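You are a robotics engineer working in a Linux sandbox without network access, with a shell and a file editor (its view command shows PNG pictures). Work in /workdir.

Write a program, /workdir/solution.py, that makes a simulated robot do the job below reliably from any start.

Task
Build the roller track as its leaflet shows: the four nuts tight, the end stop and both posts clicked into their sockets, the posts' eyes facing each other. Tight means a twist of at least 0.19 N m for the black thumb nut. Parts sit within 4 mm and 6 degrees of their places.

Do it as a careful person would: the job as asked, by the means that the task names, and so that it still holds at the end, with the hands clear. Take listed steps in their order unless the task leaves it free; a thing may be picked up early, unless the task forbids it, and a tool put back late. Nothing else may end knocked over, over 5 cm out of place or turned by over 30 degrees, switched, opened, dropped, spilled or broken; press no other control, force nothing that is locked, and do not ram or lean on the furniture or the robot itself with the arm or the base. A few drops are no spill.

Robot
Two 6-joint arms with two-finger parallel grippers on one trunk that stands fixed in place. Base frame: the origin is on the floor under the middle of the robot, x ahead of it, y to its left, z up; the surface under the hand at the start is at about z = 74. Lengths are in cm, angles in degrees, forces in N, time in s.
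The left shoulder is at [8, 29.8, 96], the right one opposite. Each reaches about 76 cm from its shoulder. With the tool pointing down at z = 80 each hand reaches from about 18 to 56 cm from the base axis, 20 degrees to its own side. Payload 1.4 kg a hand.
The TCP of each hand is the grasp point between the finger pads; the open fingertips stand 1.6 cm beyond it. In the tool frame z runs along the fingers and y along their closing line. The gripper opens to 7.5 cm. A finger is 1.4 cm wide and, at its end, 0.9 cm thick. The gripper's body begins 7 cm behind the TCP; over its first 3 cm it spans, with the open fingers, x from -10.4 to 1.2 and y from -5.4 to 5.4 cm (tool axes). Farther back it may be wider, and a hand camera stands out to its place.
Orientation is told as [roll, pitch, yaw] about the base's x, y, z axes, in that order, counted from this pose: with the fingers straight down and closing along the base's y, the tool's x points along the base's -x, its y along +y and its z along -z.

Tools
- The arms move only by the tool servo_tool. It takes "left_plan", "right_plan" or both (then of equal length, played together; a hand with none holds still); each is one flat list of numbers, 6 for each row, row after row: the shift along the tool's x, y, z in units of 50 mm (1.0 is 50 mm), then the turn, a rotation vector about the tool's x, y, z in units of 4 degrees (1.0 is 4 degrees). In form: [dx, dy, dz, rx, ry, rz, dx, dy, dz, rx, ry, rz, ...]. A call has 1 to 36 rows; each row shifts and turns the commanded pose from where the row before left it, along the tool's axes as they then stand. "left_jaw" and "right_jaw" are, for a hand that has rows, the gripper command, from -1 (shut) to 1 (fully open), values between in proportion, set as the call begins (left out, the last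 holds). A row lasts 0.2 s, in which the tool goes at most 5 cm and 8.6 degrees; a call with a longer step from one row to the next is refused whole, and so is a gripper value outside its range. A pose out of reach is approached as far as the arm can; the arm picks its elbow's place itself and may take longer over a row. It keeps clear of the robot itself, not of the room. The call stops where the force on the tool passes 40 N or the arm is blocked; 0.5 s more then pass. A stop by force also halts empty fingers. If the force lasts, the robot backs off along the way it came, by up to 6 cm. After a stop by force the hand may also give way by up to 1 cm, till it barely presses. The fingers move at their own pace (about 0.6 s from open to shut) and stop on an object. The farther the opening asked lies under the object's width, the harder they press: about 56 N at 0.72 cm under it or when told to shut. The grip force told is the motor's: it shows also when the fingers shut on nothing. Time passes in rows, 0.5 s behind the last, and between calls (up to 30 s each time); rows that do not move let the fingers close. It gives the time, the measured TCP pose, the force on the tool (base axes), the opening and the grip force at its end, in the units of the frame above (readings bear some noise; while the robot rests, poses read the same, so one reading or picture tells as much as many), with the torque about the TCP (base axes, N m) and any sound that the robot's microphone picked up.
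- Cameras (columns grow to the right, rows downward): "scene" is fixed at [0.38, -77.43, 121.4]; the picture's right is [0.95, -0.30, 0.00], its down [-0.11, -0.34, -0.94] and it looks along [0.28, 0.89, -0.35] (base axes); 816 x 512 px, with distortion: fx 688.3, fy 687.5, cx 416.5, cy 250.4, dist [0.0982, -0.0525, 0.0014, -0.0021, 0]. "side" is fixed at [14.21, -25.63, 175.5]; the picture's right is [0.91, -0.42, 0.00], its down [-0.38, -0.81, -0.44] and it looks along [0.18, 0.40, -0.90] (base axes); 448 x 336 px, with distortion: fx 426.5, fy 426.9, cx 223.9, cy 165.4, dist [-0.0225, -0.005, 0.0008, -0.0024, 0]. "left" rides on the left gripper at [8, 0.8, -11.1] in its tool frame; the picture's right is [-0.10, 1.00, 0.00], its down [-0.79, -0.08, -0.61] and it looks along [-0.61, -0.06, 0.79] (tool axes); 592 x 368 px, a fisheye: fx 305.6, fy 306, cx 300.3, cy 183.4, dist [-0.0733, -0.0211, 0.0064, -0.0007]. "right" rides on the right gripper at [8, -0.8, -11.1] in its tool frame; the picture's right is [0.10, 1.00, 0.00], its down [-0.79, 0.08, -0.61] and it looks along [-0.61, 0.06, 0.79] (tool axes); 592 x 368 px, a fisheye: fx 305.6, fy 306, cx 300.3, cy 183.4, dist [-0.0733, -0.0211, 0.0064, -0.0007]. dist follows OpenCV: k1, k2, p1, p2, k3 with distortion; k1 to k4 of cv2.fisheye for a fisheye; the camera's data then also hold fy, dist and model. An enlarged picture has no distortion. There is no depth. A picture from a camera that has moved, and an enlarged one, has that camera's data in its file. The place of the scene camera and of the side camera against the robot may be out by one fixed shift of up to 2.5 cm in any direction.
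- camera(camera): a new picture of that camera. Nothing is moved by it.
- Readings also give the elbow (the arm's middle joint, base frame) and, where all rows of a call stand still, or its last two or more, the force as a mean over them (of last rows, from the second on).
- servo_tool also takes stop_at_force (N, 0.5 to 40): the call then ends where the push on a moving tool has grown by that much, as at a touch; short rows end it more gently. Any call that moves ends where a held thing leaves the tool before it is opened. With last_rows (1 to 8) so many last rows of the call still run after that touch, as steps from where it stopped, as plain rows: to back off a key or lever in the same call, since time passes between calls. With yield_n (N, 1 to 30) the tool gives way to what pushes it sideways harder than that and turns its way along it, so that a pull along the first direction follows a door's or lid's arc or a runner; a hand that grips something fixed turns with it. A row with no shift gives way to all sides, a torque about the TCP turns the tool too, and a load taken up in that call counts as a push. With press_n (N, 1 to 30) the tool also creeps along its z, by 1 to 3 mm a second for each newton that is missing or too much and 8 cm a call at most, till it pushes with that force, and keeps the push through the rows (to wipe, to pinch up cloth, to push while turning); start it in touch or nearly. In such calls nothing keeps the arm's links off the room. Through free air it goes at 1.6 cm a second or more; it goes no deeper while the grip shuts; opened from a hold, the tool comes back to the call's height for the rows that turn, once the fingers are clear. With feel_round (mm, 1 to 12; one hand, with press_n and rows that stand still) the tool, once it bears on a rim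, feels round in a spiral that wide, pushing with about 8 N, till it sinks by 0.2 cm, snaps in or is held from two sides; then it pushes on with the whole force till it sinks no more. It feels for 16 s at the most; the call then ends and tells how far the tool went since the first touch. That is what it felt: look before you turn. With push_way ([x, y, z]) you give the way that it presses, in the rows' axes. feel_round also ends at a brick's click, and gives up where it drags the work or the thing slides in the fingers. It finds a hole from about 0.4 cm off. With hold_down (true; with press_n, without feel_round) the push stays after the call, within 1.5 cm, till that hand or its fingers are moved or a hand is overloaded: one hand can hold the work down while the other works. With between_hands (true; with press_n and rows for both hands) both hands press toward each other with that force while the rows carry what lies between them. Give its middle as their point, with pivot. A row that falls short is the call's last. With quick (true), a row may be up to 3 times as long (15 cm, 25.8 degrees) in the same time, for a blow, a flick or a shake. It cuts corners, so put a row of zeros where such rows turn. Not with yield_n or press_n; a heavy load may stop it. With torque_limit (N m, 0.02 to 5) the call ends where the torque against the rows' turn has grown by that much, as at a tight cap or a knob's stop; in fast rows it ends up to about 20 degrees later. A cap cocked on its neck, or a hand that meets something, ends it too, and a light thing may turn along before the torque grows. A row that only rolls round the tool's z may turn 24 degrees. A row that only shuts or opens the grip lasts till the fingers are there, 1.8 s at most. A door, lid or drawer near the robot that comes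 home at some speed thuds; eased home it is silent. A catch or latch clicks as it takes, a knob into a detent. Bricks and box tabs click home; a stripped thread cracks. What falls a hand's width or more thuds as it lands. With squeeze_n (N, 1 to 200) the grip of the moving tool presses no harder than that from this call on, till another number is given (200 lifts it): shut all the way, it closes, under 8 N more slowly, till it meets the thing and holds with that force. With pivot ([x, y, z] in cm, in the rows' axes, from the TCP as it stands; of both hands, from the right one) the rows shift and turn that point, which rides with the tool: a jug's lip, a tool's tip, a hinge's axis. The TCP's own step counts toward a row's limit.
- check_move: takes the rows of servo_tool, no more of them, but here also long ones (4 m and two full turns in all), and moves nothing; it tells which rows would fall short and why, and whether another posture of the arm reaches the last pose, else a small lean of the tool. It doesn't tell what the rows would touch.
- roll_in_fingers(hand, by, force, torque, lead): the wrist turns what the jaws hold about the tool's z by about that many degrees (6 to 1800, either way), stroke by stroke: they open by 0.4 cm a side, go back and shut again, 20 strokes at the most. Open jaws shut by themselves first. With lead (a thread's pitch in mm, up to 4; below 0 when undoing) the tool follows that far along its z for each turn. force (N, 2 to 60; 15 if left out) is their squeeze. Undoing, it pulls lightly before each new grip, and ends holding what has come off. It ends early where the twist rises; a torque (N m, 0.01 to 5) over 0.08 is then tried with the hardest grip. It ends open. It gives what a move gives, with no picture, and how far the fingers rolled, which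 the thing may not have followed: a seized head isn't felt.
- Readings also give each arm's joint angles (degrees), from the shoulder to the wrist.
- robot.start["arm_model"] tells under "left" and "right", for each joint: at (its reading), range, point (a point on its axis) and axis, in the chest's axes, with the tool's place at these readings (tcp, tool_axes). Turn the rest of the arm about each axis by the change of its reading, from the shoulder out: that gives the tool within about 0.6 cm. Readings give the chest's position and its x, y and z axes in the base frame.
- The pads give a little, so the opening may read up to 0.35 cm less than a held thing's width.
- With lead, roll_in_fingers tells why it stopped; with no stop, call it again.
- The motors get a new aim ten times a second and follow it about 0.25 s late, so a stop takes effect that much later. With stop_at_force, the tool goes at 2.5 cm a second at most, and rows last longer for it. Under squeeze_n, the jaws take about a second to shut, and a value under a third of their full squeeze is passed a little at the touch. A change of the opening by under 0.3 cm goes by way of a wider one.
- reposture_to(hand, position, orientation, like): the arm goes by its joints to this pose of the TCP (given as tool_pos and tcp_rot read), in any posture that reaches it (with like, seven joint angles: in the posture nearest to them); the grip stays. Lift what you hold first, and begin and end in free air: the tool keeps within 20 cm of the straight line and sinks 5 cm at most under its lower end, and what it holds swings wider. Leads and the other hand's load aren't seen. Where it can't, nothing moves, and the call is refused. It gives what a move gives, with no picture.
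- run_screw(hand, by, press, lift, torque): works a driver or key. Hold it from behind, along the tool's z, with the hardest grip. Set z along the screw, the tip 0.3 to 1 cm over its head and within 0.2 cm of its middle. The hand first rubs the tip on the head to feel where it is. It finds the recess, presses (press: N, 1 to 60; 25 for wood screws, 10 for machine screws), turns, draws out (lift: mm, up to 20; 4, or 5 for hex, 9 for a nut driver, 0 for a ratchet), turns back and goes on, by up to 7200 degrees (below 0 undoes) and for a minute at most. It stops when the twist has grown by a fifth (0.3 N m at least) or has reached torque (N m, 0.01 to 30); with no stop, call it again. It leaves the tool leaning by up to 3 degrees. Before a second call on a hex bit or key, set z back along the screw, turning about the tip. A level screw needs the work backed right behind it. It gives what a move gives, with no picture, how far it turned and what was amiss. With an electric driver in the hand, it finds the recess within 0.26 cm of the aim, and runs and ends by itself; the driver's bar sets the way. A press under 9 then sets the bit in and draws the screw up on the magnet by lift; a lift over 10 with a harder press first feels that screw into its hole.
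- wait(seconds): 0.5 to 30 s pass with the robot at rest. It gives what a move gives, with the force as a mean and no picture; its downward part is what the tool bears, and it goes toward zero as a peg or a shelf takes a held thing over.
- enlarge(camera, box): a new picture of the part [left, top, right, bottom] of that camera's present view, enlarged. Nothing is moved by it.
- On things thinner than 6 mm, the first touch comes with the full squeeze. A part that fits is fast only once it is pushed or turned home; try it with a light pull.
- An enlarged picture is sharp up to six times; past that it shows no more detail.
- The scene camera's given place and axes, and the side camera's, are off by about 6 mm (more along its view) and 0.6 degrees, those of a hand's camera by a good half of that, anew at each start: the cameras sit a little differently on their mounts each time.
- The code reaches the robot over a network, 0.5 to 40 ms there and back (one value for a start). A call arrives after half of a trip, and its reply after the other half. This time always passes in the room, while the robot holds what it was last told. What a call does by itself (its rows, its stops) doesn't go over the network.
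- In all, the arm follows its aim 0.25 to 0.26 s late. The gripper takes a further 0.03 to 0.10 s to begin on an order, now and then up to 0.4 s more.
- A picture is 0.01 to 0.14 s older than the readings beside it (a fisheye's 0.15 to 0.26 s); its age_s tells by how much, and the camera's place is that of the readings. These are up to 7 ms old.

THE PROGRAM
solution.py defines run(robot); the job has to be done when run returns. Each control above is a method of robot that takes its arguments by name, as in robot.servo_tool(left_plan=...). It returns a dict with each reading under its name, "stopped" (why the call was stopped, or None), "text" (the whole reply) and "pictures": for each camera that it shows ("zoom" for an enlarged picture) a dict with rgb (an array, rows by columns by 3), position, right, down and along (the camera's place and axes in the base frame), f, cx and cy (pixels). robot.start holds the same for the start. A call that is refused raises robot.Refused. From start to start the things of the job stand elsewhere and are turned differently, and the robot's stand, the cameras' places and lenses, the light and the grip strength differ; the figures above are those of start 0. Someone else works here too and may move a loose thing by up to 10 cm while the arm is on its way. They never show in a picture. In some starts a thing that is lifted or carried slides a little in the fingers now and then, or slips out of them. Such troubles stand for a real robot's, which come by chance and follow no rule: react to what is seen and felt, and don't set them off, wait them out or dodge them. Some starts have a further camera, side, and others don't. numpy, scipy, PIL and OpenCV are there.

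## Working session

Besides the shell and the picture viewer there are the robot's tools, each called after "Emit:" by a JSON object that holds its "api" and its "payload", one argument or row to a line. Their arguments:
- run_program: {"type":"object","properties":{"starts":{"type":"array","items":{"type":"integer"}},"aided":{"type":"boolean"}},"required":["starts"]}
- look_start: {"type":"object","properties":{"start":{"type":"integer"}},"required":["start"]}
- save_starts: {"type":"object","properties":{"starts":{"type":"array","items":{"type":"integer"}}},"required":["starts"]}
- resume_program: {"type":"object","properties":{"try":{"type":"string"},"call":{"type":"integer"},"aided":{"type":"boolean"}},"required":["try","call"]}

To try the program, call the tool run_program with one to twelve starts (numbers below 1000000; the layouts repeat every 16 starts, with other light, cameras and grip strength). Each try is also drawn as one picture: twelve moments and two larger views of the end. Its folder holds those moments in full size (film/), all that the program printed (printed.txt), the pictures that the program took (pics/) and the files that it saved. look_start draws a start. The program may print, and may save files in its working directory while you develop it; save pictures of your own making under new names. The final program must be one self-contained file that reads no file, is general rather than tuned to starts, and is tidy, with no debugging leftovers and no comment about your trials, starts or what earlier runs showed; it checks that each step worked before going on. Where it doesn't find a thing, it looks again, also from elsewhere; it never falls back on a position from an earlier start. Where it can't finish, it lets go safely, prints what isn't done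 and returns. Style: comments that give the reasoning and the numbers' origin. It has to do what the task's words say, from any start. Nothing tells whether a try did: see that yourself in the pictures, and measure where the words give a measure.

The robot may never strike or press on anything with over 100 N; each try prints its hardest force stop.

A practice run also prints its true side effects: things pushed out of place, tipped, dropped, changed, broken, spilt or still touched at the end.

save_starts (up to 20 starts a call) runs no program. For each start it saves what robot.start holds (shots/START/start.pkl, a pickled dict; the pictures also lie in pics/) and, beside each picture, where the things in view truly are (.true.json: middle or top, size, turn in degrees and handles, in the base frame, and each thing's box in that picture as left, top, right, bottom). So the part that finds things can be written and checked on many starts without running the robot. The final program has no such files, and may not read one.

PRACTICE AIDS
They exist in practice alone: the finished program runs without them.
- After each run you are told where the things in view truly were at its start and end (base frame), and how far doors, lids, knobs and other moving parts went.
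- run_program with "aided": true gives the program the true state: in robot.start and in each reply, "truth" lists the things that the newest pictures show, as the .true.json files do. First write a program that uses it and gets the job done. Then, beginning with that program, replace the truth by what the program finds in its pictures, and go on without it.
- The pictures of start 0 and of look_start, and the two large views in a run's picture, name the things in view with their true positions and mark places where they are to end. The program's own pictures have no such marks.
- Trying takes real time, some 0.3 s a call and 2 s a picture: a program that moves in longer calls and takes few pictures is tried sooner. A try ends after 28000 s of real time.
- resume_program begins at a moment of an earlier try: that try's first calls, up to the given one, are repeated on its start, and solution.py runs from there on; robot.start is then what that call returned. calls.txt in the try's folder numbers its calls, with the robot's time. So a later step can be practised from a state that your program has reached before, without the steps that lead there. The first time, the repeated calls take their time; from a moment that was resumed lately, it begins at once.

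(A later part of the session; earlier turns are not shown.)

```bash
cd /workdir && sed -n 281,540p src/60_plan.py
```

```text
    def free_spots(self, thing, rest, shunned=()):
        """Frames on the table in which a thing can rest clear of some bodies, with a cost for narrowness, cheapest first."""
        corner, cell, found = np.array([20.0, -36.0]), 0.5, []
        cells = box(*(np.arange(a, a + 80, cell) for a in corner), [TABLE])
        free = self.vacant(cells, self.others(thing), 0) & ~self.vacant(cells, [self.area], 0)
        for solid, M in shunned:
            if apply(M, solid.corners)[:, 2].min() < TABLE + thing.solid.bounds[-1, 2] + 2.5:
                free &= self.vacant(cells, [Thing("body", M, solid=solid)], 1)
        gaps = cv2.distanceTransform(np.pad(free.reshape(160, 160)[1:-1, 1:-1], 1).astype(np.uint8), cv2.DIST_L2, 5) * cell
        cells = cells.reshape(160, 160, 3)[:96:3, ::3].reshape(-1, 3)
        for angle in range(0, 360, 360 if thing.kind == "nut" else 15):
            P = (cells[:, None, :2] + apply(Rz(angle) @ rest, thing.solid.points)[:, :2] - corner) / cell
            gap = gaps[tuple(np.moveaxis(np.round(P).astype(int).clip(0, 159), -1, 0))].min(1)
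            found += [(max(5 - gap[k], 0) / 2 + norm(cells[k] - thing.middle) / 100, shift(*cells[k]) @ Rz(angle))
                      for k in np.flatnonzero(gap > 1.4)[::3 if thing.kind in STANDING else 1]]
        for tray, x, angle in itertools.product(self.things, (0, -2, 2), (0, 180)):
            if (tray.kind, thing.kind) == ("tray", "rail"):  # its floor is bare by then, and its ends are open
                M = tray.pose @ shift(x, 0, 0.45) @ Rz(angle)
                found.append((abs(x) / 10 + 2 * self.crowding([(thing.solid, M)], thing), M))
        return [spot for spot in sorted(found, key=first)[:1200] if spot[0] < np.inf]

    def spots(self, thing, seat, shunned=()):
        """The free spots, with the cost of going on from there to the seat added."""
        holds, known, goals = [], {}, self.seatings(thing.kind, seat)
        for grasp, arm in itertools.product(grasps(thing.kind, True), self.arms):
            bound, key = min([cost for cost, _, _ in holds] + [8]) + 0.7, (arm.side, grasp.key)
            if not grasp.roll and not grasp.swivel and grasp.cost < bound:
                known[key] = known.get(key) or self.best_goal(arm, thing, grasp.hold, grasp.width, goals, bound)
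                holds.append((grasp.cost + known[key][0], arm, grasp))
        holds, rest = sorted(holds, key=first)[:4], RESTS[thing.kind][0]
        spots = [(cost, M @ rest) for cost, M in self.free_spots(thing, rest, shunned)]
        return sorted(((cost + min([6] + [c + self.strain(arm, hover(M @ grasp.pick), M @ grasp.pick) for c, arm, grasp in holds]), M)
                       for cost, M in spots), key=first)

    def plan(self, things, seat, relays):
        """The best way to fill a seat with one of the things: at once or, if that is hard, by way of a free spot.

        Each relay so far makes another less welcome. A roller would not lie still on the table, nor a plate stand.
        """
        best, kind = None, things[0].kind
        for thing in things:
            if kind == "nut" and self.under(thing.middle):
                return self.fetching(thing, seat)
            if kind in FALLS and thing.pose[2, 2] < 0.8:
                return self.righting(thing, seat)
            if kind == "plate" and not thing.holder:  # a fallen one goes first, as it may lie in the other's way
                best, things = self.turning_up(thing, seat) if tilt(thing.pose) > 25 else None, [thing]
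        for thing in things:
            if not best or best.cost > 2:
                best = self.cheapest(thing, self.seatings(kind, seat), True, best.cost - 1 if best else 25) or best
        if best:
            best.seat = inv(self.bed.pose) @ best.goal
        for thing in things:
            if not best or best.seat is not None and best.cost > 3 + 2 * relays and kind in LOOSE:
                spots = self.spots(thing, seat)
                best = spots and self.cheapest(thing, spots, False, best.cost - 0.5 - relays if best else 25) or best
        if kind == "rail" and (not best or best.cost > 5):
            best = self.raking(min(things, key=lambda rail: rail.middle[0]), seat, best.cost if best else 30) or best
        return best

    def next_move(self, things, seat, relays):
        """The plan for a seat or, if small parts are in its way, the one that stands the first of them aside."""
        plan, shunned, seen = self.plan(things, seat, relays), [], []
        while plan:
            seen.append(plan.thing)
            blockers = [t for t in self.others(plan.thing) if not t.holder and t.kind in LOOSE
                        and tightness(plan.bodies, [t]) > CLEARING]
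            if not blockers:
                return plan
            thing, shunned = blockers[0], shunned + plan.bodies
            spots = thing not in seen and self.spots(thing, SEATS[thing.kind][0], shunned)
            plan = spots and self.cheapest(thing, spots, False)
            if not plan:
                self.stuck.append(thing)
                return self.next_move(things, seat, relays)
        raise Astray(things[0], "cannot be brought to its seat from where it seems to be")

    def leaning(self, arm, thing, M, width):
        """A cost for the hand's coming to M at a thing."""
        cost = self.strain(arm, M, hover(M))
        return cost + self.crowding(approach(arm, M, width, 8), thing) if cost < np.inf else cost

    def taking(self, thing, pose, puts):
        """The cheapest (cost, arm, grasp, end) that takes a part from a pose, with a level closing line, to one of the puts."""
        best = np.inf, None, None, None
        for cost, arm, way, end in puts:
            for grasp in way:
                M = pose @ grasp.pick
                if cost + 0.5 < best[0] and abs(M[2, 1]) < 0.2 and M[2, 2] < -0.6:
                    own = self.leaning(arm, thing, M, grasp.opening) + self.failed(M)
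                    best = min(best, (cost + own, arm, grasp, end), key=first)
        return best

    def putting(self, thing, some_ways, spots, then=None):
        """For each arm and way the cheapest put, (cost, arm, way, tool's pose), with that of going on to one of then."""
        found, least = [], then[0][0] if then else 0
        for arm, way in itertools.product(self.arms, some_ways):
            best, bound = [], least + 9
            for (cost, spot), angle in itertools.product(spots, range(0, 360, 30 if thing.kind == "nut" else 360)):
                if cost + least >= bound:
                    break
                spot = spot @ Rz(angle)
                M = spot @ way[0].put @ way[0].hold
                cost += self.leaning(arm, thing, M, way[0].opening)
                if then is not None:
                    cost += self.taking(thing, spot @ way[0].rest, then)[0] if cost + least < bound else np.inf
                if cost < bound:
                    best, bound = [(cost, arm, way, M)], cost - 0.5
            found += best
        return sorted(found, key=first)

    def righting(self, thing, seat):
        """The next plan for a fallen part, or None. It is worked out backward from the part's standing upright."""
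        puts, spots = None, self.spots(thing, seat)[::3]
        for tips, shifts in FALLS[thing.kind][:1 + (thing.pose[2, 2] < -0.7)]:
            puts = self.putting(thing, tips, spots, puts)
            spots = self.free_spots(thing, RESTS[thing.kind][1])
        best = self.taking(thing, thing.pose, puts)
        if puts and best[0] > puts[0][0] + 4:
            puts = [(cost + 2, *put) for cost, *put in self.putting(thing, shifts, spots[::7], puts)]
            best = min(best, self.taking(thing, thing.pose, puts), key=first)
        cost, arm, grasp, end = best
        if cost == np.inf:
            return None
        bodies = self.reaching(arm, thing, grasp) + approach(arm, end, grasp.width + 0.7, 2)
        plan = Plan(cost, thing, arm, grasp, end @ inv(grasp.hold), bodies)
        plan.unsure = True
        return plan

    def fetching(self, nut, seat):
        """The cheapest plan that gets a nut off a holder to the table, where it shows for sure how it lies; or None.

        Where the open fingers have no room, the shut ones go behind it, or onto its back, and sweep it over an edge.
        They begin 0.6 cm over the floor, and sink as they go so as to push it on after it has fallen.
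        """
        spots, holder = self.spots(nut, seat), self.under(nut.middle)
        best = self.righting(nut, seat) if nut.pose[2, 2] < 0.8 else spots and self.cheapest(nut, spots, False)
        bound, fixed = best.cost if best else 30, [t for t in self.others(nut) if t.holder or t.kind not in LOOSE]
        for angle in (0, 90, 180, 270):
            frame = shift(*nut.middle[:2], TABLE + nut.heights.min()) @ Rz(heading(holder.pose) + angle)
            way = apply(inv(frame), holder.bounds)[:, 0].max() + 3.5
            swept = [(nut.solid, shift(*x * frame[:3, 0] + (0, 0, 0.5)) @ nut.pose) for x in np.linspace(1, way, 6)]
            base = 4 + way / 3 + 20 * max(-clearance(swept, fixed, 0), 0)
            for behind, arm, yaw, pitch, aside in itertools.product(
                    (2.6, 2, 1.4, 0.8), self.arms, range(0, 360, 45), (0, -15, 15, -30, 30), (0, -0.6, 0.6)):
                M = frame @ shift(-behind, aside, max(1.3 - behind / 2, 0.6)) @ Rz(yaw) @ Ry(pitch) @ shift(z=TIP) @ DOWN
                pull = (way + behind - 2) * frame[:3, 0] - (0, 0, 0.8)
                cost = base + (2.6 - behind) ** 2 + abs(pitch) / 20 + abs(aside) + self.failed(M)
                cost += self.strain(arm, M, hover(M), shift(*pull) @ M) if cost < bound else 0
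                if cost < bound:
                    bodies = approach(arm, M, 0, 5) + [b for t in (0.5, 1) for b in arm.bodies(shift(*pull[:2] * t) @ M, 0)]
                    cost += self.crowding(bodies, nut)
                    cost += self.hiding(arm, nut, hover(M)) if cost < bound else 0
                    if cost < bound:
                        best = Plan(cost, nut, arm, None, shift(*pull) @ nut.pose, bodies + swept, inv(nut.pose) @ M)
                        bound = cost - 0.2
        if best:
            best.unsure = True
        return best

    def passing(self, arm, hold, lie):
        """A cost for an arm's coming to hold a plate at the meeting while the other hand has it by the end."""
        M = meeting(arm, lie)
        helper = [Thing("body", N, solid=solid) for solid, N in self.other(arm).bodies(M @ BY_END, 5)]
        gap = clearance(approach(arm, M @ hold, 6, 5), helper, 4)
        return self.strain(arm, M @ hold, M @ hold @ shift(z=-6)) + (4 - gap if gap > 2 else np.inf)

    def turning_up(self, plate, seat):
        """The cheapest plan for a lying plate, or None: a hand takes it crosswise, and the other turns it upright for it."""
        best, bound, lying, goals = None, 30, plate.pose, self.seatings("plate", seat)
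        for arm in self.arms:
            holds = [Grasp("plate", 0, offset, pitch, 0, 0, True) for offset in (0, 1.8) for pitch in (0, -6, -12, -18, -26, 12)]
            rest, M, upright = min(((grasp.cost + cost + self.passing(arm, grasp.hold, 0), M, grasp) for grasp in holds
                                    for cost, M in [self.best_goal(arm, plate, grasp.hold, grasp.width, goals, 25)]), key=first)
            for pose, way in itertools.product((lying, lying @ Rz(180)), itertools.product(
                    (1.8, -1.8, 5.4, -5.4), (0, -12, 12, -24, 24, -36), (0, -10, 10, -20, 20), (0.5, 0.1))):
                plate.local, grasp = pose, Crosswise(np.sign(pose[2, 1]), *way)
                cost = rest + grasp.cost + self.strain(arm, pose @ grasp.pick, hover(pose @ grasp.pick))
                if cost < bound and (pose @ grasp.pick)[2, 2] < -0.5:
                    cost += self.room(arm, plate, grasp)
                    cost += self.passing(arm, grasp.hold, grasp.lie) if cost < bound else 0
                    if cost < bound:
                        best, bound = Plan(cost, plate, arm, grasp, M @ inv(upright.hold), self.reaching(arm, plate, grasp)), cost - 0.2
                        best.upright, best.origin = upright, pose
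        plate.local = best.origin if best else lying
        return best

    def hooks(self, rail, places):
        """The tool's poses in a rail's frame that put the shut fingers to one of the places, cheapest first.

        A place is a cost and a frame on the rail's side, with its y pointing out of it. The fingertips go 0.2 cm over
        the table and 0.6 cm off the side.
        """
        found = []
        for arm, (cost, place), lean, spin in itertools.product(self.arms, places, (10, 18, 26, 34, 42, 48), range(-110, 111, 22)):
            A = rail.pose @ place
            swing = np.degrees(np.arctan2(*(apply(A, (0, 1.5, 0)) - arm.base)[1::-1]))
            M = Rz(swing - heading(A)) @ Ry(-lean) @ Rz(spin) @ DOWN
            P = np.vstack([apply(M, finger.points) for finger in SOLID_FINGERS])
            P = P[P[:, 2] < P[:, 2].min() + 1.1]
            M = A @ shift(-P[:, 0].mean(), 0.6 - P[:, 1].min(), 0.2 - P[:, 2].min()) @ M
            found.append((cost + (lean / 35) ** 2 + self.strain(arm, M, hover(M)), arm, inv(rail.pose) @ M))
        return sorted((hook for hook in found if hook[0] < np.inf), key=first)

    def drags(self, rail):
        """The ways to drag a rail: hooks, and the poses that it goes through, the last one first.

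        It bears on its ends, so pulled from behind it turns about the end that is farther from the fingers.
        """
        start, behind = rail.pose, np.sign(rail.pose[0, 1])
        for end in SIGNS:
            hooks = self.hooks(rail, [(3 / x, shift(end * x, 0.8 * behind) @ Rz(90 - 90 * behind)) for x in (9, 6, 3)])
            for angle in (12, 18, 25, 33, 42):
                yield hooks, [start @ shift(-11.5 * end) @ Rz(-behind * end * a) @ shift(11.5 * end) for a in np.arange(angle, 2, -4.0)]
            hooks = self.hooks(rail, [(2, shift(11.82 * end) @ Rz(-90 * end))])
            for way in (8, 13):
                yield hooks, [start @ shift(-end * way)]

    def raking(self, rail, seat, bound):
        """The cheapest plan under a bound that drags a far rail nearer, counting what it takes to go on from there."""
        best, start = None, rail.pose
        relay = 0.5 + min([cost for cost, _ in self.spots(rail, seat)] + [6])
        for hooks, poses in self.drags(rail):
            swept, goal = [(rail.solid, M) for M in poses], poses[0]
            base = self.crowding(swept, rail) if hooks else np.inf
            if base < bound and base + hooks[0][0] < bound:
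                rail.local, spare = goal, min(bound - base - hooks[0][0], 12)
                direct = self.cheapest(rail, self.seatings("rail", seat), True, spare)
                lift = self.cheapest(rail, None, False, (direct.cost if direct else spare) - relay)
                rail.local = start
                base += lift.cost + relay if lift else direct.cost if direct else 15 + (goal - start)[0, 3] / 2
            for cost, arm, hook in hooks:
                if base + cost >= bound:
                    break
                M, pull = start @ hook, apply(goal, hook[:3, 3]) - apply(start, hook[:3, 3])
                bodies = approach(arm, M, 0, 5) + [b for t in (1, 2, 3) for b in arm.bodies(shift(*pull * t / 3) @ M, 0)]
                cost += base + self.strain(arm, shift(*pull) @ M) + self.crowding(bodies, rail)
                if cost < bound:
                    best, bound = Plan(cost, rail, arm, None, goal, bodies + swept, hook), cost - 0.3
        return best

    def stroke(self, nut, near):
        """The arm and its poses, in the bed's frame, for a long clockwise turn of a nut; the arm near is preferred.

        A hand that leans keeps its wrist nearer to the nut's axis, so it can turn a nut farther away.
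        """
        best, at = (0, None, None), shift(*nut.local[:2, 3], RAIL_TOP + 0.2)
        for arm, pitch in itertools.product(self.arms, (0, -6, -12, -18, -24)):
            hold, run = Grasp("nut", 0, 0, pitch, 0, 0, True).hold, []
            swing = np.degrees(np.arctan2(*(nut.middle - arm.base)[1::-1])) - heading(self.bed.pose)
            for yaw in range(120, -121, -8):
                M = self.bed.pose @ at @ Rz(swing + yaw) @ hold
                free = self.strain(arm, M, M @ shift(z=-3)) < 1 and self.crowding(arm.bodies(M, 3.6), nut) < CLEARING
                run = run + [at @ Rz(swing + yaw) @ hold] if free else []
                best = max(best, (min(len(run), 24) * (1 + pitch / 60) * (1 + (arm is near)), arm, run[-24:]), key=first)
        if best[0] < 3:
            raise Trouble("no arm can turn a nut there")
        return best[1:]
```

```bash
cd /workdir && cat src/70_hands.py
```

```text
# ------------------------------------------------------------------------------------------------ taking and setting

def snapped(arm):
    """Whether a part was heard to snap into its socket, and not to pop out again."""
    return "snap" in arm.heard.split("pop")[-1]


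BEARING = 12  # N: a force that reads more than this is not the joints' friction alone
THREAD = 0.55  # how far over the rail a nut rests before it is turned
TIGHT = 0.4  # N m: the task's 0.19, up to 0.1 of the wrist's own friction in the reading, and as much for its noise


class Hands(Planner):
    def locate(self, thing, view, rough):
        """Puts a resting thing, with all that it holds, where the view shows it; tells whether the view does."""
        group = [thing] + [t for t in self.things if t.holder is thing]
        spin = 0.01 if thing.kind == "nut" and tilt(thing.pose) < 45 else np.degrees(1 / thing.solid.radius)
        doubt = np.array([1, 1, 0.6, 0.7, 0.7, 0.6 * spin]) * (0.7 if rough else 0.25)
        if thing.holder:
            doubt[2:5] = 0.005, 0.03, 0.03
        if rough:
            fit = best_fit(group, [view], doubt, spread(0, 1, 0.8), self.things)
            if fit.score < 0.5:
                fit = max(fit, best_fit(group, [view], 1.5 * doubt, spread(0, 1, 1.7), self.things), key=lambda f: f.score)
        else:
            fit = Fit(group, [view], doubt, (0.3, 0.15, 0.08), self.things)
        LOG("locate", thing.kind, fit.x, fit.score, fit.count)
        if fit.score < least_score(thing.kind):
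            return not rough and fit.count < 30  # too little of it is in view to tell
        thing.put(fit.pose, thing.holder)
        along = rough and thing.kind == "rail" and lengthwise(thing, view, self.others(thing))
        if along:
            thing.local = thing.local @ shift(along)
            thing.put(best_fit(group, [view], doubt, [(x, 0, 0, 0, 0, 0) for x in (0, -0.6, 0.6)], self.things).pose, None)
        return True

    def find(self, arm, thing, rough):
        """Looks at a resting thing and at what holds it. Returns how far it is from where it was expected."""
        before, view = thing.bounds, arm.look(thing.bounds, 2.5 if rough or thing.holder else 1)
        for t, roughly in ((thing.holder, rough), (thing, rough and not thing.holder)):
            if t and not self.locate(t, view, roughly):
                raise Astray(t, "does not show where it was")
        return norm(thing.bounds - before).max()

    def berths(self, kind):
        """The empty places that holders have for a kind of part, as (holder, pose in it)."""
        places = {("bed", kind): SEATS.get(kind, []), ("rack", "plate"): IN_RACK, ("tray", "roller"): IN_TRAY}
        return [(holder, M) for holder in self.things for M in places.get((holder.kind, kind), [])
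                if not self.occupant(holder, kind, M)]

    def occupant(self, holder, kind, place):
        return next((t for t in self.things if t.holder is holder and t.kind == kind
                     and norm(t.local[:2, 3] - place[:2, 3]) < 1), None)

    def seek(self, thing):
        """Finds a thing anew, first within the 10 cm that someone may have moved it, and notes what holds it."""
        kind, before, things = thing.kind, thing.pose, self.things
        self.things = [t for t in things if thing not in (t, t.holder)]
        try:
            berths = [(holder, M @ shift(z=THREAD / 2 * (kind == "nut"))) for holder, M in self.berths(kind)]
            below, likely = thing.bounds * (1, 1, 0) + (0, 0, TABLE + 1), [before] + [holder.pose @ M for holder, M in berths]
            self.views = [self.close_view(below, yaw, 12) for yaw in (0, 60)]
            if kind == "plate":
                pose = self.lie_of_plate(below.mean(0), likely)
            else:
                found = self.gather(kind, 1, likely, True)[0]
                pose, holder = found.pose, self.under(found.middle)
                if kind == "nut" and found.middle[2] < TABLE + 4:
                    if holder:  # it is to be known against the nut
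                        self.locate(holder, self.close_view(found.bounds, 0, 6), True)
                    pose = self.lie_of(found)
        finally:
            self.things, self.views = things, []
        pose = pose @ Rz(180 * (LOOKS[kind][0] == 180 and pose[:3, 0] @ before[:3, 0] < 0))
        thing.put(pose, None)
        LOG("SOUGHT", kind, thing.middle, tilt(pose))
        # A stop or post is set anew even if it stands in its socket, since only the snap tells that it is fast.
        for holder, M in berths if kind not in STANDING else ():
            if norm(apply(holder.pose @ M, thing.solid.middle) - thing.middle) < 0.6:
                thing.local, thing.holder = M, holder
                if holder is self.bed and kind != "nut" and not self.seated(thing, self.close_view(thing.bounds, 0, 5)):
                    thing.put(pose, None)

    def see_grip(self, plan, views):
        """Measures how the held thing sits in the fingers, which centre it and square it but for its pitch.

        The hand's own camera tells its distance and pitch poorly, so without a second view what was known before
        counts for much, unless it has clearly slid.
        """
        thing, tool = plan.thing, views[0].tool
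        thing.local = plan.grip
        along = 0.3 if thing.kind == "rail" else 0.02  # a rail's ends are too far off to be seen well at the pick
        doubt = (along, 0.04, 0.02, 0.2, 0.15, 0.25) if len(views) == 1 else (0.2, 0.04, 0.2, 0.3, 1, 0.3)
        fit = Fit([thing], views, doubt, (0.25, 0.15, 0.08), self.things, tool)
        starts = [(x, 0, z, 0, pitch, 0) for x, z in ((0, 0), (0, 0.45), (0.4, 0.2), (-0.4, 0.2)) for pitch in (0, -2.5, 2.5)]
        slid = best_fit([thing], views, (0.4, 0.04, 0.3, 0.3, 3, 0.3), starts, self.things, tool, 0.3)
        LOG("grip", fit.x, fit.each, "or", slid.x, slid.each)
        if slid.score > (1.05 if len(views) > 1 else 1.1 if thing.kind == "nut" else 1.25) * fit.score:
            fit = slid
        if fit is slid or len(views) > 1:
            plan.grip = step(fit.x * (1, 0, 1, 0, 1, 0)) @ plan.grip
        thing.put(fit.pose, plan.arm)

    def watch(self, arm, points):
        """The parked hand's view of the other's work, set right by the bed that it shows: a list of one or none."""
        watcher = self.other(arm)
        view = watcher.look(apply(inv(watcher.fix), np.vstack([points, self.bed.bounds])), 1)
        view.fix, view.beside = watcher.fix, gripper(arm.pose, arm.width, SOLID_FINGERS) + [(CAMERA, arm.pose)]
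        group, frame = [self.bed] + [thing for thing in self.things if thing.holder is self.bed], view.pose
        frame[:3, 3] = self.bed.middle
        doubt = 1.5, 1.5, 0.4, 0.8, 0.8, 0.8
        fit = Fit(group, [view], doubt, (0.5, 0.2, 0.08), self.things, frame)
        for reach in (0.8, 1.8):
            if fit.score < 0.55:
                fit = max(fit, best_fit(group, [view], doubt, spread(0, 1, reach), self.things, frame), key=lambda f: f.score)
        LOG("watch", fit.x, fit.score, fit.count)
        if fit.score < 0.45 or fit.count < 100:
            watcher.fix = np.eye(4)
            return []
        view.fix = watcher.fix = step(twist(inv(fit.move) @ view.fix))  # step keeps rounding errors from piling up
        return [view]

    def reach(self, plan, pose, width):
        """Hovers over a pose in the part's frame. Tells whether the part lies near enough to where the plan has it."""
        self.go(plan.arm, hover(plan.thing.pose @ pose), width=width)
        return self.find(plan.arm, plan.thing, True) < 1.5

    def pick(self, plan):
        arm, thing, grasp = plan.arm, plan.thing, plan.grasp
        M, top = thing.pose @ grasp.pick, TABLE + thing.heights.max()
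        near = grasp.pick @ shift(z=(top + 0.6 - apply(M, (0, 0, TIP))[2]) / M[2, 2])  # the fingertips just over the part
        self.missed.append(M)  # until it has worked
        for _ in range(3):
            arm.slide(thing.pose @ near, 1.5)
            moved = self.find(arm, thing, False)
            if moved > 1.5:
                raise Astray(thing, "has moved")
            if moved < 0.4:
                break
        arm.settle(thing.pose @ near, (0, 0, TIP), 0.15, 0.8)
        M = thing.pose @ grasp.pick
        arm.slide(M, 1.5)
        if abs(arm.force[2]) > BEARING:
            arm.play([arm.q])
        else:
            arm.settle(M, (0, 0, TIP / 2), 0.12, 0.8, tries=2)
        LOG("down", twist(inv(M) @ arm.pose), arm.force)
        if norm(apply(arm.pose, (0, 0, TIP / 2)) - apply(M, (0, 0, TIP / 2))) > 0.6:
            raise Trouble("the hand does not get down to the " + thing.kind)
        # As a rolled hand shuts, its lower fingertip leaves the table; so it follows down, to keep the upper one low.
        sink = 0.02 * abs(grasp.roll) * (thing.kind in FLAT)
        arm.play([arm.inverse(shift(z=-sink) @ arm.forward(arm.goal))], 5, 0, squeeze_n=200)
        LOG("shut", arm.width, arm.reply[arm.side + "_grip_force"], twist(inv(M) @ arm.pose))
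        if abs(arm.width - grasp.width + 0.1) > 0.35:
            raise Astray(thing, "is not rightly between the fingers, which shut to %.1f cm" % arm.width)
        self.missed.pop()
        plan.origin, plan.grip = M @ inv(grasp.hold), step(twist(inv(arm.pose) @ M) * (1, 0, 1, 0, 1, 0)) @ inv(grasp.hold)
        arm.held, arm.span, thing.holder, thing.local = thing, grasp.width, arm, plan.grip
        up = plan.origin[:3, 2] if thing.kind == "plate" and not plan.upright else np.array([0, 0, 1])
        lifted = shift(*2.5 * up) @ M
        arm.slide(lifted if arm.margin(lifted) > -6 else shift(*unit(arm.base - M[:3, 3])) @ lifted, 1.3)  # in reach
        self.see_grip(plan, [arm.look(thing.bounds, 0.8)])

    def release(self, arm, holder):
        thing, arm.held = arm.held, None
        thing.put(thing.pose, holder)
        arm.jaws(arm.span + (1.5 if thing.kind in STANDING and holder else 0.7))  # a brush can pop a part out of its socket
        arm.back_off()

    def set_down(self, plan):
        """Stands the held part on its spot. The soft arm is aimed 0.3 cm too low, so that the part surely bears."""
        arm, thing = plan.arm, plan.thing
        self.go(arm, shift(z=2.5) @ plan.goal @ inv(thing.local))
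        self.see_grip(plan, [arm.look(thing.bounds, 0.8)])
        M = plan.goal @ inv(thing.local)
        arm.slide(shift(z=1) @ M, 1.5)
        arm.settle(M, thing.local[:3, 3], 0.3, 1, 1.0, 2)
        arm.nudge(M, thing.local[:3, 3], 9, -0.3)
        LOG("set", twist(inv(plan.goal) @ thing.pose), arm.force)
        self.release(arm, None)
        if plan.unsure:
            self.lost.append(thing)
        else:
            self.find(arm, thing, True)

    def take_over(self, arm, hold):
        """Takes a plate from the other hand. The arms disagree by millimetres and degrees, so it goes by its own picture."""
        giver = self.other(arm)
        plate = giver.held
        for _ in range(3):
            pose = plate.pose
            arm.slide(pose @ hold @ shift(z=-5.5), 2, width=4.5)
            view = arm.look(plate.bounds, 2)
            view.beside = gripper(giver.pose, giver.width, SOLID_FINGERS) + [(CAMERA, giver.pose)]
            starts = [(0, y, 0, roll, 0, 0) for y in (0, -0.7, 0.7) for roll in (0, -8, 8)]
            fit = best_fit([plate], [view], (0.4, 0.6, 0.4, 4, 1.5, 1.5), starts, self.things, pose @ shift(z=2.3))
            LOG("take over", arm.side, fit.x, fit.score, fit.count)
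            pose = fit.pose if fit.score > 0.5 else pose
            arm.slide(pose @ hold, 1.5)
            arm.settle(pose @ hold, (0, 0, 0), 0.2, 1.5, tries=2)
            arm.jaws(0, 5, squeeze_n=200)
            giver.play([])  # tells if the plate has left it meanwhile
            LOG("shut", arm.width, giver.width, twist(inv(pose @ hold) @ arm.pose), arm.force, giver.force)
            if abs(arm.width - 0.5) < 0.3:
                giver.held, arm.held, arm.span, plate.holder, plate.local = None, plate, 0.6, arm, inv(hold)
                giver.jaws(giver.span + 2.5)
                return giver.back_off(7)
            arm.jaws(4.5)
        raise Missing("one hand does not get the plate from the other")

    def turn_up(self, plan):
        """The other hand takes a plate that is held crosswise by its end, turns it notches up and hands it back."""
        arm, helper, lying = plan.arm, self.other(plan.arm), meeting(plan.arm, plan.grasp.lie)
        self.go(arm, lying @ inv(plan.thing.local))
        helper.travel(lying @ BY_END @ shift(z=-9), self.floor, width=4.5)
        self.take_over(helper, BY_END)
        helper.slide(meeting(arm, 0) @ BY_END, 2.5)
        self.take_over(arm, plan.upright.hold)
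        plan.grasp, plan.upright, plan.origin, plan.grip = plan.upright, None, None, plan.thing.local
        self.see_grip(plan, [arm.look(plan.thing.bounds, 0.8)])

    def rake(self, plan, pull):
        """Puts the shut fingers behind a rail or a nut and draws it along."""
        arm, M = plan.arm, plan.thing.pose @ plan.hook
        self.missed += [M] * (plan.thing.kind == "nut")  # if it stays behind, another way is tried
        arm.slide(M @ shift(z=-2.5), 1.5)
        arm.settle(M @ shift(z=-2.5), (0, 0, TIP), 0.2, 1, tries=2)
        arm.slide(M, 1.5)
        LOG("hook", twist(inv(M) @ arm.pose), arm.force)
        if norm((arm.pose - M)[:3, 3]) > 1.3:
            raise Astray(plan.thing, "is not where the fingers get behind it")
        self.lost.append(plan.thing)
        arm.slide(shift(*pull) @ M, 0.6)
        LOG("raked", twist(inv(shift(*pull) @ M) @ arm.pose), arm.force)
        arm.slide(shift(*pull * 0.9 + (0, 0, 4)) @ M, 1.5)
        plan.thing.local = plan.goal

    def misfit(self, thing, seat):
        """The steps of a part's ends from their places in the seat, in the bed's frame."""
        P = thing.solid.bounds[::2] * ((0, 1, 0) if thing.kind == "roller" else (1, 1, 0))
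        return apply(inv(self.bed.pose) @ thing.pose, P) - apply(seat, P)

    def sight_seat(self, plan, rough=False):
        """One picture of the held part and the bed, which tells the one's place against the other."""
        thing, goal = plan.thing, self.bed.pose @ plan.seat
        view = plan.arm.look(np.vstack([thing.bounds, apply(goal, thing.solid.bounds),
                                        apply(goal, box(pair(4), pair(4), [0]))]), 1.5)
        if not (self.locate(self.bed, view, rough) or not rough and self.locate(self.bed, view, True)):
            raise Astray(self.bed, "does not show where it was")
        self.see_grip(plan, [view] + self.watch(plan.arm, thing.bounds))

    def over_seat(self, plan, x=0.0, y=0.0, z=0.0):
        """The tool's pose that has the held part so far from its seat, along the bed's axes."""
        return self.bed.pose @ shift(x, y, z) @ plan.seat @ inv(plan.thing.local)

    def align(self, plan, aside):
        """Brings the held part to 0.4 cm over where it would meet its seat, and so far aside."""
        thing, part = plan.thing, PARTS[plan.thing.kind]
        sharp = np.array([0.5, 0.5, np.degrees(0.04 / norm(thing.solid.bounds[0, :2]))])
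        for _ in range(4):
            off = self.misfit(thing, plan.seat) - (*aside, part.entry + 0.4)
            LOG("  off", off[[0, 3]].ravel(), plan.arm.force)
            if norm(off[:, :2]).max() < 0.6 * part.play and abs(off[:, 2]).max() < 0.3 or abs(plan.arm.force[2]) > BEARING:
                break
            square = norm((off - off.mean(0))[:, :2]).max() < 0.4 * part.play and np.ptp(off[:, 2]) < 0.2
            plan.arm.nudge(self.over_seat(plan, *aside, part.entry), thing.local[:3, 3], 9 if square else sharp, 0.4)

    def insert(self, plan):
        """Tries the part in its seat with light pecks, each aimed by a new picture, and lowers it once it goes in."""
        arm, thing, part = plan.arm, plan.thing, PARTS[plan.thing.kind]
        self.go(arm, self.over_seat(plan, z=part.clear))
        arm.heard = ""
        self.sight_seat(plan, True)
        if thing.kind in STANDING:  # these come down clear of the nuts and rails, and in from outside
            out = unit(plan.seat[:2, 3]) * (2.4 if thing.kind == "stop" else 0.8)
            arm.slide(self.over_seat(plan, *out, part.clear), 1.5)
            arm.slide(self.over_seat(plan, *out, part.entry + 0.9), 1.5)
            self.sight_seat(plan)
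            self.align(plan, out)
        arm.slide(self.over_seat(plan, z=part.entry + 0.6), 1.5)
        away = heading(inv(self.bed.pose) @ arm.pose)
        if thing.kind == "nut":  # it sinks only 0.45 cm, too little for pictures; so its collar first feels the stud's tip
            self.sight_seat(plan)
            self.peck(plan, apply(Rz(away), (0, 0.45, 0))[:2])
            arm.slide(self.over_seat(plan, z=part.entry + 0.6))
        # Later pecks go round the first one, beginning along the camera's direction, in which it is least sure.
        for reach, angle in [(0, 0)] * 3 + [(1, a) for a in (0, 180, 60, 240, 120, 300)] + [(0, 0)]:
            aside = apply(Rz(away + angle), (reach * part.play, 0, 0))[:2]
            self.align(plan, aside)
            self.sight_seat(plan)
            self.peck(plan, aside)
            self.sight_seat(plan)
            LOG("peck", reach, angle, self.misfit(thing, plan.seat)[[0, 3]].ravel(), arm.force, arm.heard)
            if self.lower(plan):
                return
            arm.slide(self.over_seat(plan, *aside, part.entry + 0.6))
        raise Trouble("the %s does not go in" % thing.kind)

    def peck(self, plan, aside):
        """Lowers the held part, so far aside of its seat, to 0.5 cm under where it would meet it."""
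        self.align(plan, aside)
        plan.arm.nudge(self.over_seat(plan, *aside, PARTS[plan.thing.kind].entry), plan.thing.local[:3, 3], 9, -0.5)
        plan.rim = max(plan.rim, plan.arm.pose[2, 3])
        LOG("landed", self.misfit(plan.thing, plan.seat)[[0, 3]].ravel(), plan.arm.force, plan.rim - plan.arm.pose[2, 3])

    def depth(self, plan):
        """How far the corners of the held part have gone in. For a nut the pictures may tell up to 0.15 cm too much."""
        depth = PARTS[plan.thing.kind].entry - self.misfit(plan.thing, plan.seat)[:, 2]
        return np.full(4, max(depth.mean() - 0.15, plan.rim - plan.arm.pose[2, 3])) if plan.thing.kind == "nut" else depth

    def lower(self, plan):
        """Takes a part that has found its way in down to its seat; tells whether it got there."""
        arm, thing, depth = plan.arm, plan.thing, self.depth(plan)
        aside = norm(self.misfit(thing, plan.seat).mean(0)[:2])
        if thing.kind in STANDING:
            return depth.mean() > 0.12 and aside < 0.2 + max(depth.mean() - 0.25, 0) / 2 and self.click(plan)
        if depth.mean() > 0.08 and depth.min() < 0.25:  # the peck may only have fallen short
            arm.slide(shift(z=-0.3) @ arm.forward(arm.goal))
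            depth = self.depth(plan) - 0.05  # the arm gives about so much
            LOG("deeper", depth[[0, 3]], arm.force)
        if thing.kind == "nut" or depth.min() < 0.25:  # a nut drops onto its thread by itself
            return depth.min() > 0.25 and aside < 0.55
        arm.slide(self.over_seat(plan, z=-0.1), 0.8, stop_at_force=15)
        self.sight_seat(plan)
        LOG("lowered", self.misfit(thing, plan.seat)[[0, 3]].ravel(), arm.force, arm.reply["stopped"])
        return self.misfit(thing, plan.seat)[:, 2].max() < 0.4

    def click(self, plan):
        """Presses a part straight into its socket, harder step by step and with a wiggle, till it snaps."""
        arm, thing = plan.arm, plan.thing
        foot, force, height = thing.local[:3, 3], 4, self.misfit(thing, plan.seat)[:, 2].mean()
        while force <= 20 and not snapped(arm):
            wiggle = [(1, 0), (0, 1), (-1, 0), (0, -1), (0, 0)] if force > 4 else [(0, 0)]
            arm.bear(self.over_seat(plan, z=max(height - 0.1, 0)), foot, [(x, y, -force) for x, y in wiggle])
            before, height = height, self.misfit(thing, plan.seat)[:, 2].mean()
            LOG("press", force, self.misfit(thing, plan.seat)[[0, 3]].ravel(), arm.force, arm.heard)
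            force += 4 * (before - height < 0.15)
            if height > 0.45 and norm(self.misfit(thing, plan.seat).mean(0)[:2]) > 0.35:  # it is sliding off the rim
                break
        arm.bear(self.over_seat(plan, z=height), foot, [(0, 0, 0)])
        self.sight_seat(plan)
        LOG("pressed", self.misfit(thing, plan.seat)[[0, 3]].ravel(), arm.force, arm.heard)
        if not snapped(arm) and self.depth(plan).min() > 0.5:
            plan.presses += 1
            if plan.presses == 1:
                self.grip_higher(plan)
                return self.click(plan)
            if plan.presses == 4:
                raise Trouble("the %s does not snap in" % thing.kind)
        return snapped(arm)

    def grip_higher(self, plan):
        """Grips a part that stands loose in its socket 0.3 cm higher, in case a finger bears on a nut or rail beside it."""
        arm, thing, pose = plan.arm, plan.thing, plan.thing.pose
        arm.held = None
        arm.jaws(arm.span + 0.7)
        arm.nudge(arm.pose, (0, 0, 0), 9, 0.3)
        arm.jaws(0, 5)
        arm.held = thing
        plan.grip = thing.local = step(twist(inv(arm.pose) @ pose @ inv(plan.grip)) * (1, 0, 1, 0, 1, 0)) @ plan.grip
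        LOG("higher", arm.width, self.misfit(thing, plan.seat)[[0, 3]].ravel(), inv(plan.grip)[:3, 3])

    def seated(self, thing, view):
        """Whether a view shows the part within the task's 0.4 cm of where it should be on the bed."""
        if not (self.locate(self.bed, view, False) or self.locate(self.bed, view, True)):
            return False
        fit = Fit([thing], [view], (0.2, 0.2, 0.2, 1, 1, 1), (0.3, 0.15, 0.08), self.things)
        off = norm(apply(fit.move, thing.bounds[::2]) - thing.bounds[::2]).max()  # at the corners of its underside
        LOG("placed", thing.kind, fit.x, fit.score, fit.count, off)
        return fit.score > (0.55 if thing.kind in ("plate", "rail") else 0.4) and off < 0.4  # long edges match by chance

    def confirm(self, arm, thing):
        if not (self.seated(thing, arm.look(thing.bounds, 4)) or
                any(self.seated(thing, self.close_view(thing.bounds, yaw, 5)) for yaw in (0, 70))):
            raise Astray(thing, "is not in its seat")

    def tighten(self, nut, arm, poses):
        """Runs a nut down in strokes of the wrist, then twists it in small steps till the torque reads TIGHT."""
        LOG("stroke", arm.side, len(poses), tilt(poses[0]))
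        self.go(arm, self.bed.pose @ poses[0] @ shift(z=-2.5), width=3.8)
        self.locate(self.bed, arm.look(nut.bounds, 4), True)
        arm.slide(shift(z=0.15) @ self.bed.pose @ poses[0])
        # Each stroke sinks a little more than the thread's 0.1 cm a turn, to keep the nut on it.
        path = [arm.inverse(shift(z=z) @ self.bed.pose @ M) for z, M in zip(np.linspace(0.15, 0, len(poses)), poses)]
        small_steps = [a + (b - a) * t for a, b in zip(path[:7], path[1:]) for t in (1 / 3, 2 / 3, 1)]
        snug = tight = False
        for k in range(6 + 400 // len(path)):  # the thread takes six turns; this allows nine
            arm.jaws(0, 5, squeeze_n=50 if snug else 22)  # at 22 N the fingers ride over the nut's corners near TIGHT
            if arm.width < 1.9:
                raise Astray(nut, "is not on its stud")
            before = arm.torque[2], arm.width, apply(inv(self.bed.pose @ nut.local), arm.pose[:3, 3])
            if snug:
                for q in small_steps:  # the pads give so much that a step adds under 0.1 N m
                    earlier = arm.torque[2]
                    arm.play([q], 1)
                    LOG("  twist", q[5] - path[0][5], arm.q[5] - path[0][5], arm.torque, arm.heard)
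                    tight = (earlier + arm.torque[2]) / 2 >= TIGHT
                    if tight:
                        break
                snug = arm.torque[2] > TIGHT / 2
                HOOK("tight", self, arm, path, tight)
            else:
                snug = not arm.play(path[1:], 1, torque_limit=0.22)
            LOG("turn", k, *before, "->", arm.torque[2], apply(inv(self.bed.pose @ nut.local), arm.pose[:3, 3]), arm.force, arm.reply["stopped"], arm.heard)
            arm.jaws(3.8)
            arm.restart()
            if tight:
                nut.local = shift(*nut.local[:2, 3], RAIL_TOP)
                return arm.back_off(3)
            done = np.argmin([abs(q[5] - arm.q[5]) for q in path])
            arm.play(path[done::-1], 2)
            arm.rebase()
            if abs(arm.q - path[0]).max() > 0.5:
                arm.play(path[:1], 2)
        raise Trouble("the nut does not get tight")
```

```bash
cd /workdir && cat src/80_job.py; cat dev/hooks.py
```

```text
# ---------------------------------------------------------------------------------------------------------------- job

MOVES, FAILURES = 16, 5  # for one seat; drags, relays and parts in the way can take half of these moves


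class Job(Hands):
    def carry_out(self, plan):
        """Carries out a plan, unless the part turns out to lie elsewhere."""
        arm, thing = plan.arm, plan.thing
        if not plan.grasp:
            pull = apply(plan.goal, plan.hook[:3, 3]) - apply(thing.pose, plan.hook[:3, 3])
            if self.reach(plan, plan.hook, 0):
                self.rake(plan, pull)
        elif arm.held or self.reach(plan, plan.grasp.pick, plan.grasp.opening):
            if not arm.held:
                self.pick(plan)
            if plan.seat is None:
                return self.set_down(plan)
            if plan.upright:
                self.turn_up(plan)
            self.insert(plan)
            self.release(arm, self.bed)
            thing.local = shift(z=THREAD * (thing.kind == "nut")) @ plan.seat
            if thing.kind in STANDING and not snapped(arm):
                raise Astray(thing, "has popped out of its socket")

    def fill(self, kind, seat):
        """Gets a part of a kind into a seat, and makes sure of it. After whatever goes wrong it takes stock and goes on."""
        plan, arm, relays, failures, self.stuck = None, self.arms[0], 0, 0, []
        for _ in range(MOVES):
            try:
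                # A plate or roller stays in the hand for another try, as it would not stay put on the table.
                if arm.held and arm.held.kind in LOOSE:
                    self.put_away(plan)
                while self.lost:
                    self.seek(self.lost[0])
                    self.lost.pop(0)
                if not self.occupant(self.bed, kind, seat):
                    if not arm.held:
                        parts = [t for t in self.things if t.kind == kind and t.holder is not self.bed]
                        plan = self.next_move(sorted(parts, key=lambda t: norm(t.middle - self.arms[0].base)), seat, relays)
                        arm = plan.arm
                        relays += plan.seat is None and plan.hook is None and plan.thing.kind == kind
                        LOG("RAKE", arm.side, plan.cost, plan.thing.middle, plan.hook[:3, 3], tilt(plan.hook), plan.goal[:2, 3], heading(inv(plan.thing.pose) @ plan.goal)) if not plan.grasp else LOG("PLAN", plan.thing.kind, arm.side, plan.cost, plan.thing.middle, plan.grasp.hold[:3, 3], "tilt %.0f" % tilt(plan.grasp.hold), "lean %.0f %.0f" % (tilt(plan.thing.pose @ plan.grasp.pick), tilt(plan.goal @ plan.grasp.hold)), plan.grasp.roll, plan.grasp.swivel, plan.goal[:2, 3] if plan.seat is None else "")
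                    self.carry_out(plan)
                thing = self.occupant(self.bed, kind, seat)
                if thing:
                    if kind == "nut":
                        arm, poses = self.stroke(thing, arm)
                        self.tighten(thing, arm, poses)
                    return self.confirm(arm, thing)
            except Trouble as trouble:
                print("Trouble:", trouble)
                LOG("TROUBLE", trouble, arm.heard)
                self.free(trouble)
                CHECK(self, "trouble")
                failures += 1
                if failures == FAILURES or isinstance(trouble, Missing):
                    break
        if arm.held and plan.origin is not None:
            self.put_away(plan)
        raise Trouble("a %s could not be put in" % kind)

    def free(self, trouble):
        """Notes what has gone astray, and takes an empty hand away from the work."""
        if isinstance(trouble, Astray) and trouble.thing not in self.lost:
            self.lost.append(trouble.thing)
        for arm in self.arms:
            if arm.held in self.lost:
                arm.held.put(arm.held.pose, None)
                arm.held = None
            if not arm.held and arm.pose[2, 3] < TABLE + 12:
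                arm.jaws(arm.width + 0.8)
                arm.back_off()

    def put_away(self, plan):
        """Stands the held part on a free spot, or else where it came from."""
        arm, thing = plan.arm, plan.thing
        spots = self.spots(thing, SEATS[thing.kind][0]) if thing.kind in LOOSE else []
        M = self.best_goal(arm, thing, inv(thing.local), arm.span, spots, 25)[1]
        plan.goal = plan.origin if M is None else M @ thing.local
        self.set_down(plan)

    def inspect(self):
        """Looks at the finished track once more. Returns the parts that no view shows in their seats."""
        doubtful = [thing for thing in self.things if thing.holder is self.bed and thing.kind != "plate"]  # rails hide those
        for yaw in (0, 70, -70):
            if doubtful:
                view = self.close_view(np.vstack([thing.bounds for thing in doubtful]), yaw, 3)
                doubtful = [thing for thing in doubtful if not self.seated(thing, view)]
        return doubtful

    def clear(self):
        """Takes both hands away. What could not be put away is first lowered where it is, till it touches."""
        for arm in sorted(self.arms, key=lambda arm: not arm.held):
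            if arm.held:
                arm.slide(shift(z=TABLE - arm.held.bounds[:, 2].min()) @ arm.pose, 0.5, stop_at_force=BEARING)
                self.release(arm, None)
            self.park(arm)


def run(robot):
    job, steps = Job(robot), [(kind, seat) for kind in PARTS for seat in SEATS[kind]]
    try:
        job.survey()
        COMPARE(job); CHECK(job, "survey")
        while steps:
            job.fill(*steps[0])
            CHECK(job, "%s%d" % (steps[0][0], 16 - len(steps)))
            steps.pop(0)
        for thing in job.inspect():
            print("The last look does not show a %s in its seat." % thing.kind)
    except (Trouble, robot.Refused) as trouble:
        print("Stopped:", trouble)
    print("Not done: " + ", ".join(kind for kind, _ in steps) if steps else "All parts are put in.")
    try:
        job.clear()
    except (Trouble, robot.Refused) as trouble:
        print("The hands are not drawn back:", trouble)

# ==== development hooks (not part of the final program) ====
import pickle as _pk, os as _os, time as _time, glob as _glob, traceback as _tb
np.set_printoptions(suppress=True,precision=2,linewidth=200,legacy='1.25')
_LOG=open('log.txt','w',buffering=1) if not globals().get('OFFLINE') else None
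_NV=[0]; _SC=[]
def _clock(): return max([x.reply['clock'] for x in getattr(_SC[0],'arms',[])] or [0]) if _SC else 0
def LOG(*a):
    print('[%.1f v%d]'%(_clock(),_NV[0]-1),*[('%.2f'%x if isinstance(x,float) else x) for x in a],file=_LOG)
_START=int(_os.getcwd().split('start')[-1].split('_')[0]) if 'start' in _os.getcwd() else 0
if not globals().get('OFFLINE'):
    _vi=View.__init__
    def _vinit(self,arm,picture):
        _vi(self,arm,picture); self.index=_NV[0]; _NV[0]+=1; ts=_SC[0].things
        _os.makedirs('views',exist_ok=True)
        _pk.dump(dict(side=arm.side,width=arm.width,pic={**picture,'rgb':None},fix=getattr(arm,'fix',np.eye(4)),other=[(a.pose,a.width,a.held and ts.index(a.held)) for a in getattr(_SC[0],'arms',[]) if a is not arm],told_mount=arm.told_mount,mount=arm.mount,offsets=arm.offsets,base=arm.base,told_base=arm.told_base,first=arm.first,errors=arm.errors,lash=arm.lash,white=arm.white,clock=arm.reply['clock'],
                      held=arm.held and (arm.held.kind,arm.held.local),hi=arm.held and ts.index(arm.held),things=[(t.kind if t.kind!='box' else 'nut',t.pose) for t in ts],holders=[ts.index(t.holder) if t.holder in ts else None for t in ts]),open('views/%d.pkl'%self.index,'wb'))
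    View.__init__=_vinit
    _an=Arm.note; _AF=open('arm.txt','w',buffering=1)
    def _anote(self,reply):
        _an(self,reply)
        if hasattr(self,'aim'): print(reply['clock'],int(self.side=='left'),int(bool(reply.get('stopped'))),*np.r_[joints(self.aim),self.read,self.force,self.torque,self.width].round(3),file=_AF)
    Arm.note=_anote
    _si=Scene.__init__
    def _sinit(self,*a): _SC.append(self); self.things=[]; _si(self,*a)
    Scene.__init__=_sinit
def CHECK(job,name):
    "pickles the job's state for resume_program"
    robot=job.arms[0].robot; pics=[a.reply.get('pictures') for a in job.arms]
    class P(_pk.Pickler):
        def persistent_id(s,o):
            if o is robot: return 'robot'
            if isinstance(o,View) or o is not None and any(o is p for p in pics): return 'none'
            if isinstance(o,type) and globals().get(o.__name__) is o: return o.__name__
    with open('ck_%.2f_%s.pkl'%(_clock(),name.replace(' ','-')),'wb') as f: P(f).dump(job)
    LOG('CHECK',name,'cpu %.0f'%_time.process_time())
def RESTORE(cls,robot,f=None):
    if f is None:
        fs=_glob.glob('/workdir/tmp/ck/%d_*.pkl'%_START); t=lambda f: float(f.split('_')[-1][:-4]); f=min(fs,key=lambda f:abs(t(f)-robot.start['clock'])); LOG('restored',f,robot.start['clock'])
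    class U(_pk.Unpickler):
        def persistent_load(s,k): return robot if k=='robot' else None if k=='none' else globals().get(k,cls)
    job=U(open(f,'rb')).load(); job.__class__=cls; _SC[:]=[job]
    if not hasattr(job,'area'):
        for t in job.things: t.solid=SOLIDS[t.kind]
        for a in job.arms: a.span=0; a.fix=np.eye(4)
        job.missed=[]; job.stuck=[]; job.mark_off(job.clutter)
    for t in job.things:
        if t.kind not in ('box',): t.solid=SOLIDS[t.kind]
        if t.kind=='stand': job.stand=t
    for a in job.arms: a.miss=getattr(a,'miss',np.zeros(6))
    if not hasattr(job,'lost'): job.lost=[]
    return job
def COMPARE(job):
    T=_pk.load(open('/workdir/tmp/truth.pkl','rb'))[_START%16]; o=''
    for t in job.things:
        c=[(norm(t.middle[:2]-m[:2]),(heading(t.pose)-y+180)%360-180) for n,m,y in T if t.kind in n.replace('reflector post','reflector')]
        if c: d,a=min(c); o+=' %s %.1f'%(t.kind[:3],d)+(' (%.0f)'%a if t.kind in POSTS else '')
    LOG('vs truth',o)
def SKIP(cls,robot):
    "takes the survey of this start from an earlier try"
    f=sorted(_glob.glob('/workdir/runs/*_start%d/ck_*_survey.pkl'%_START))[-1]; job=RESTORE(cls,robot,f)
    for a in job.arms: a.fix=np.eye(4); a.read=None; a.lash=np.zeros(6); a.note(robot.start); a.restart()
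    return job
def HOOK(*a): pass
```

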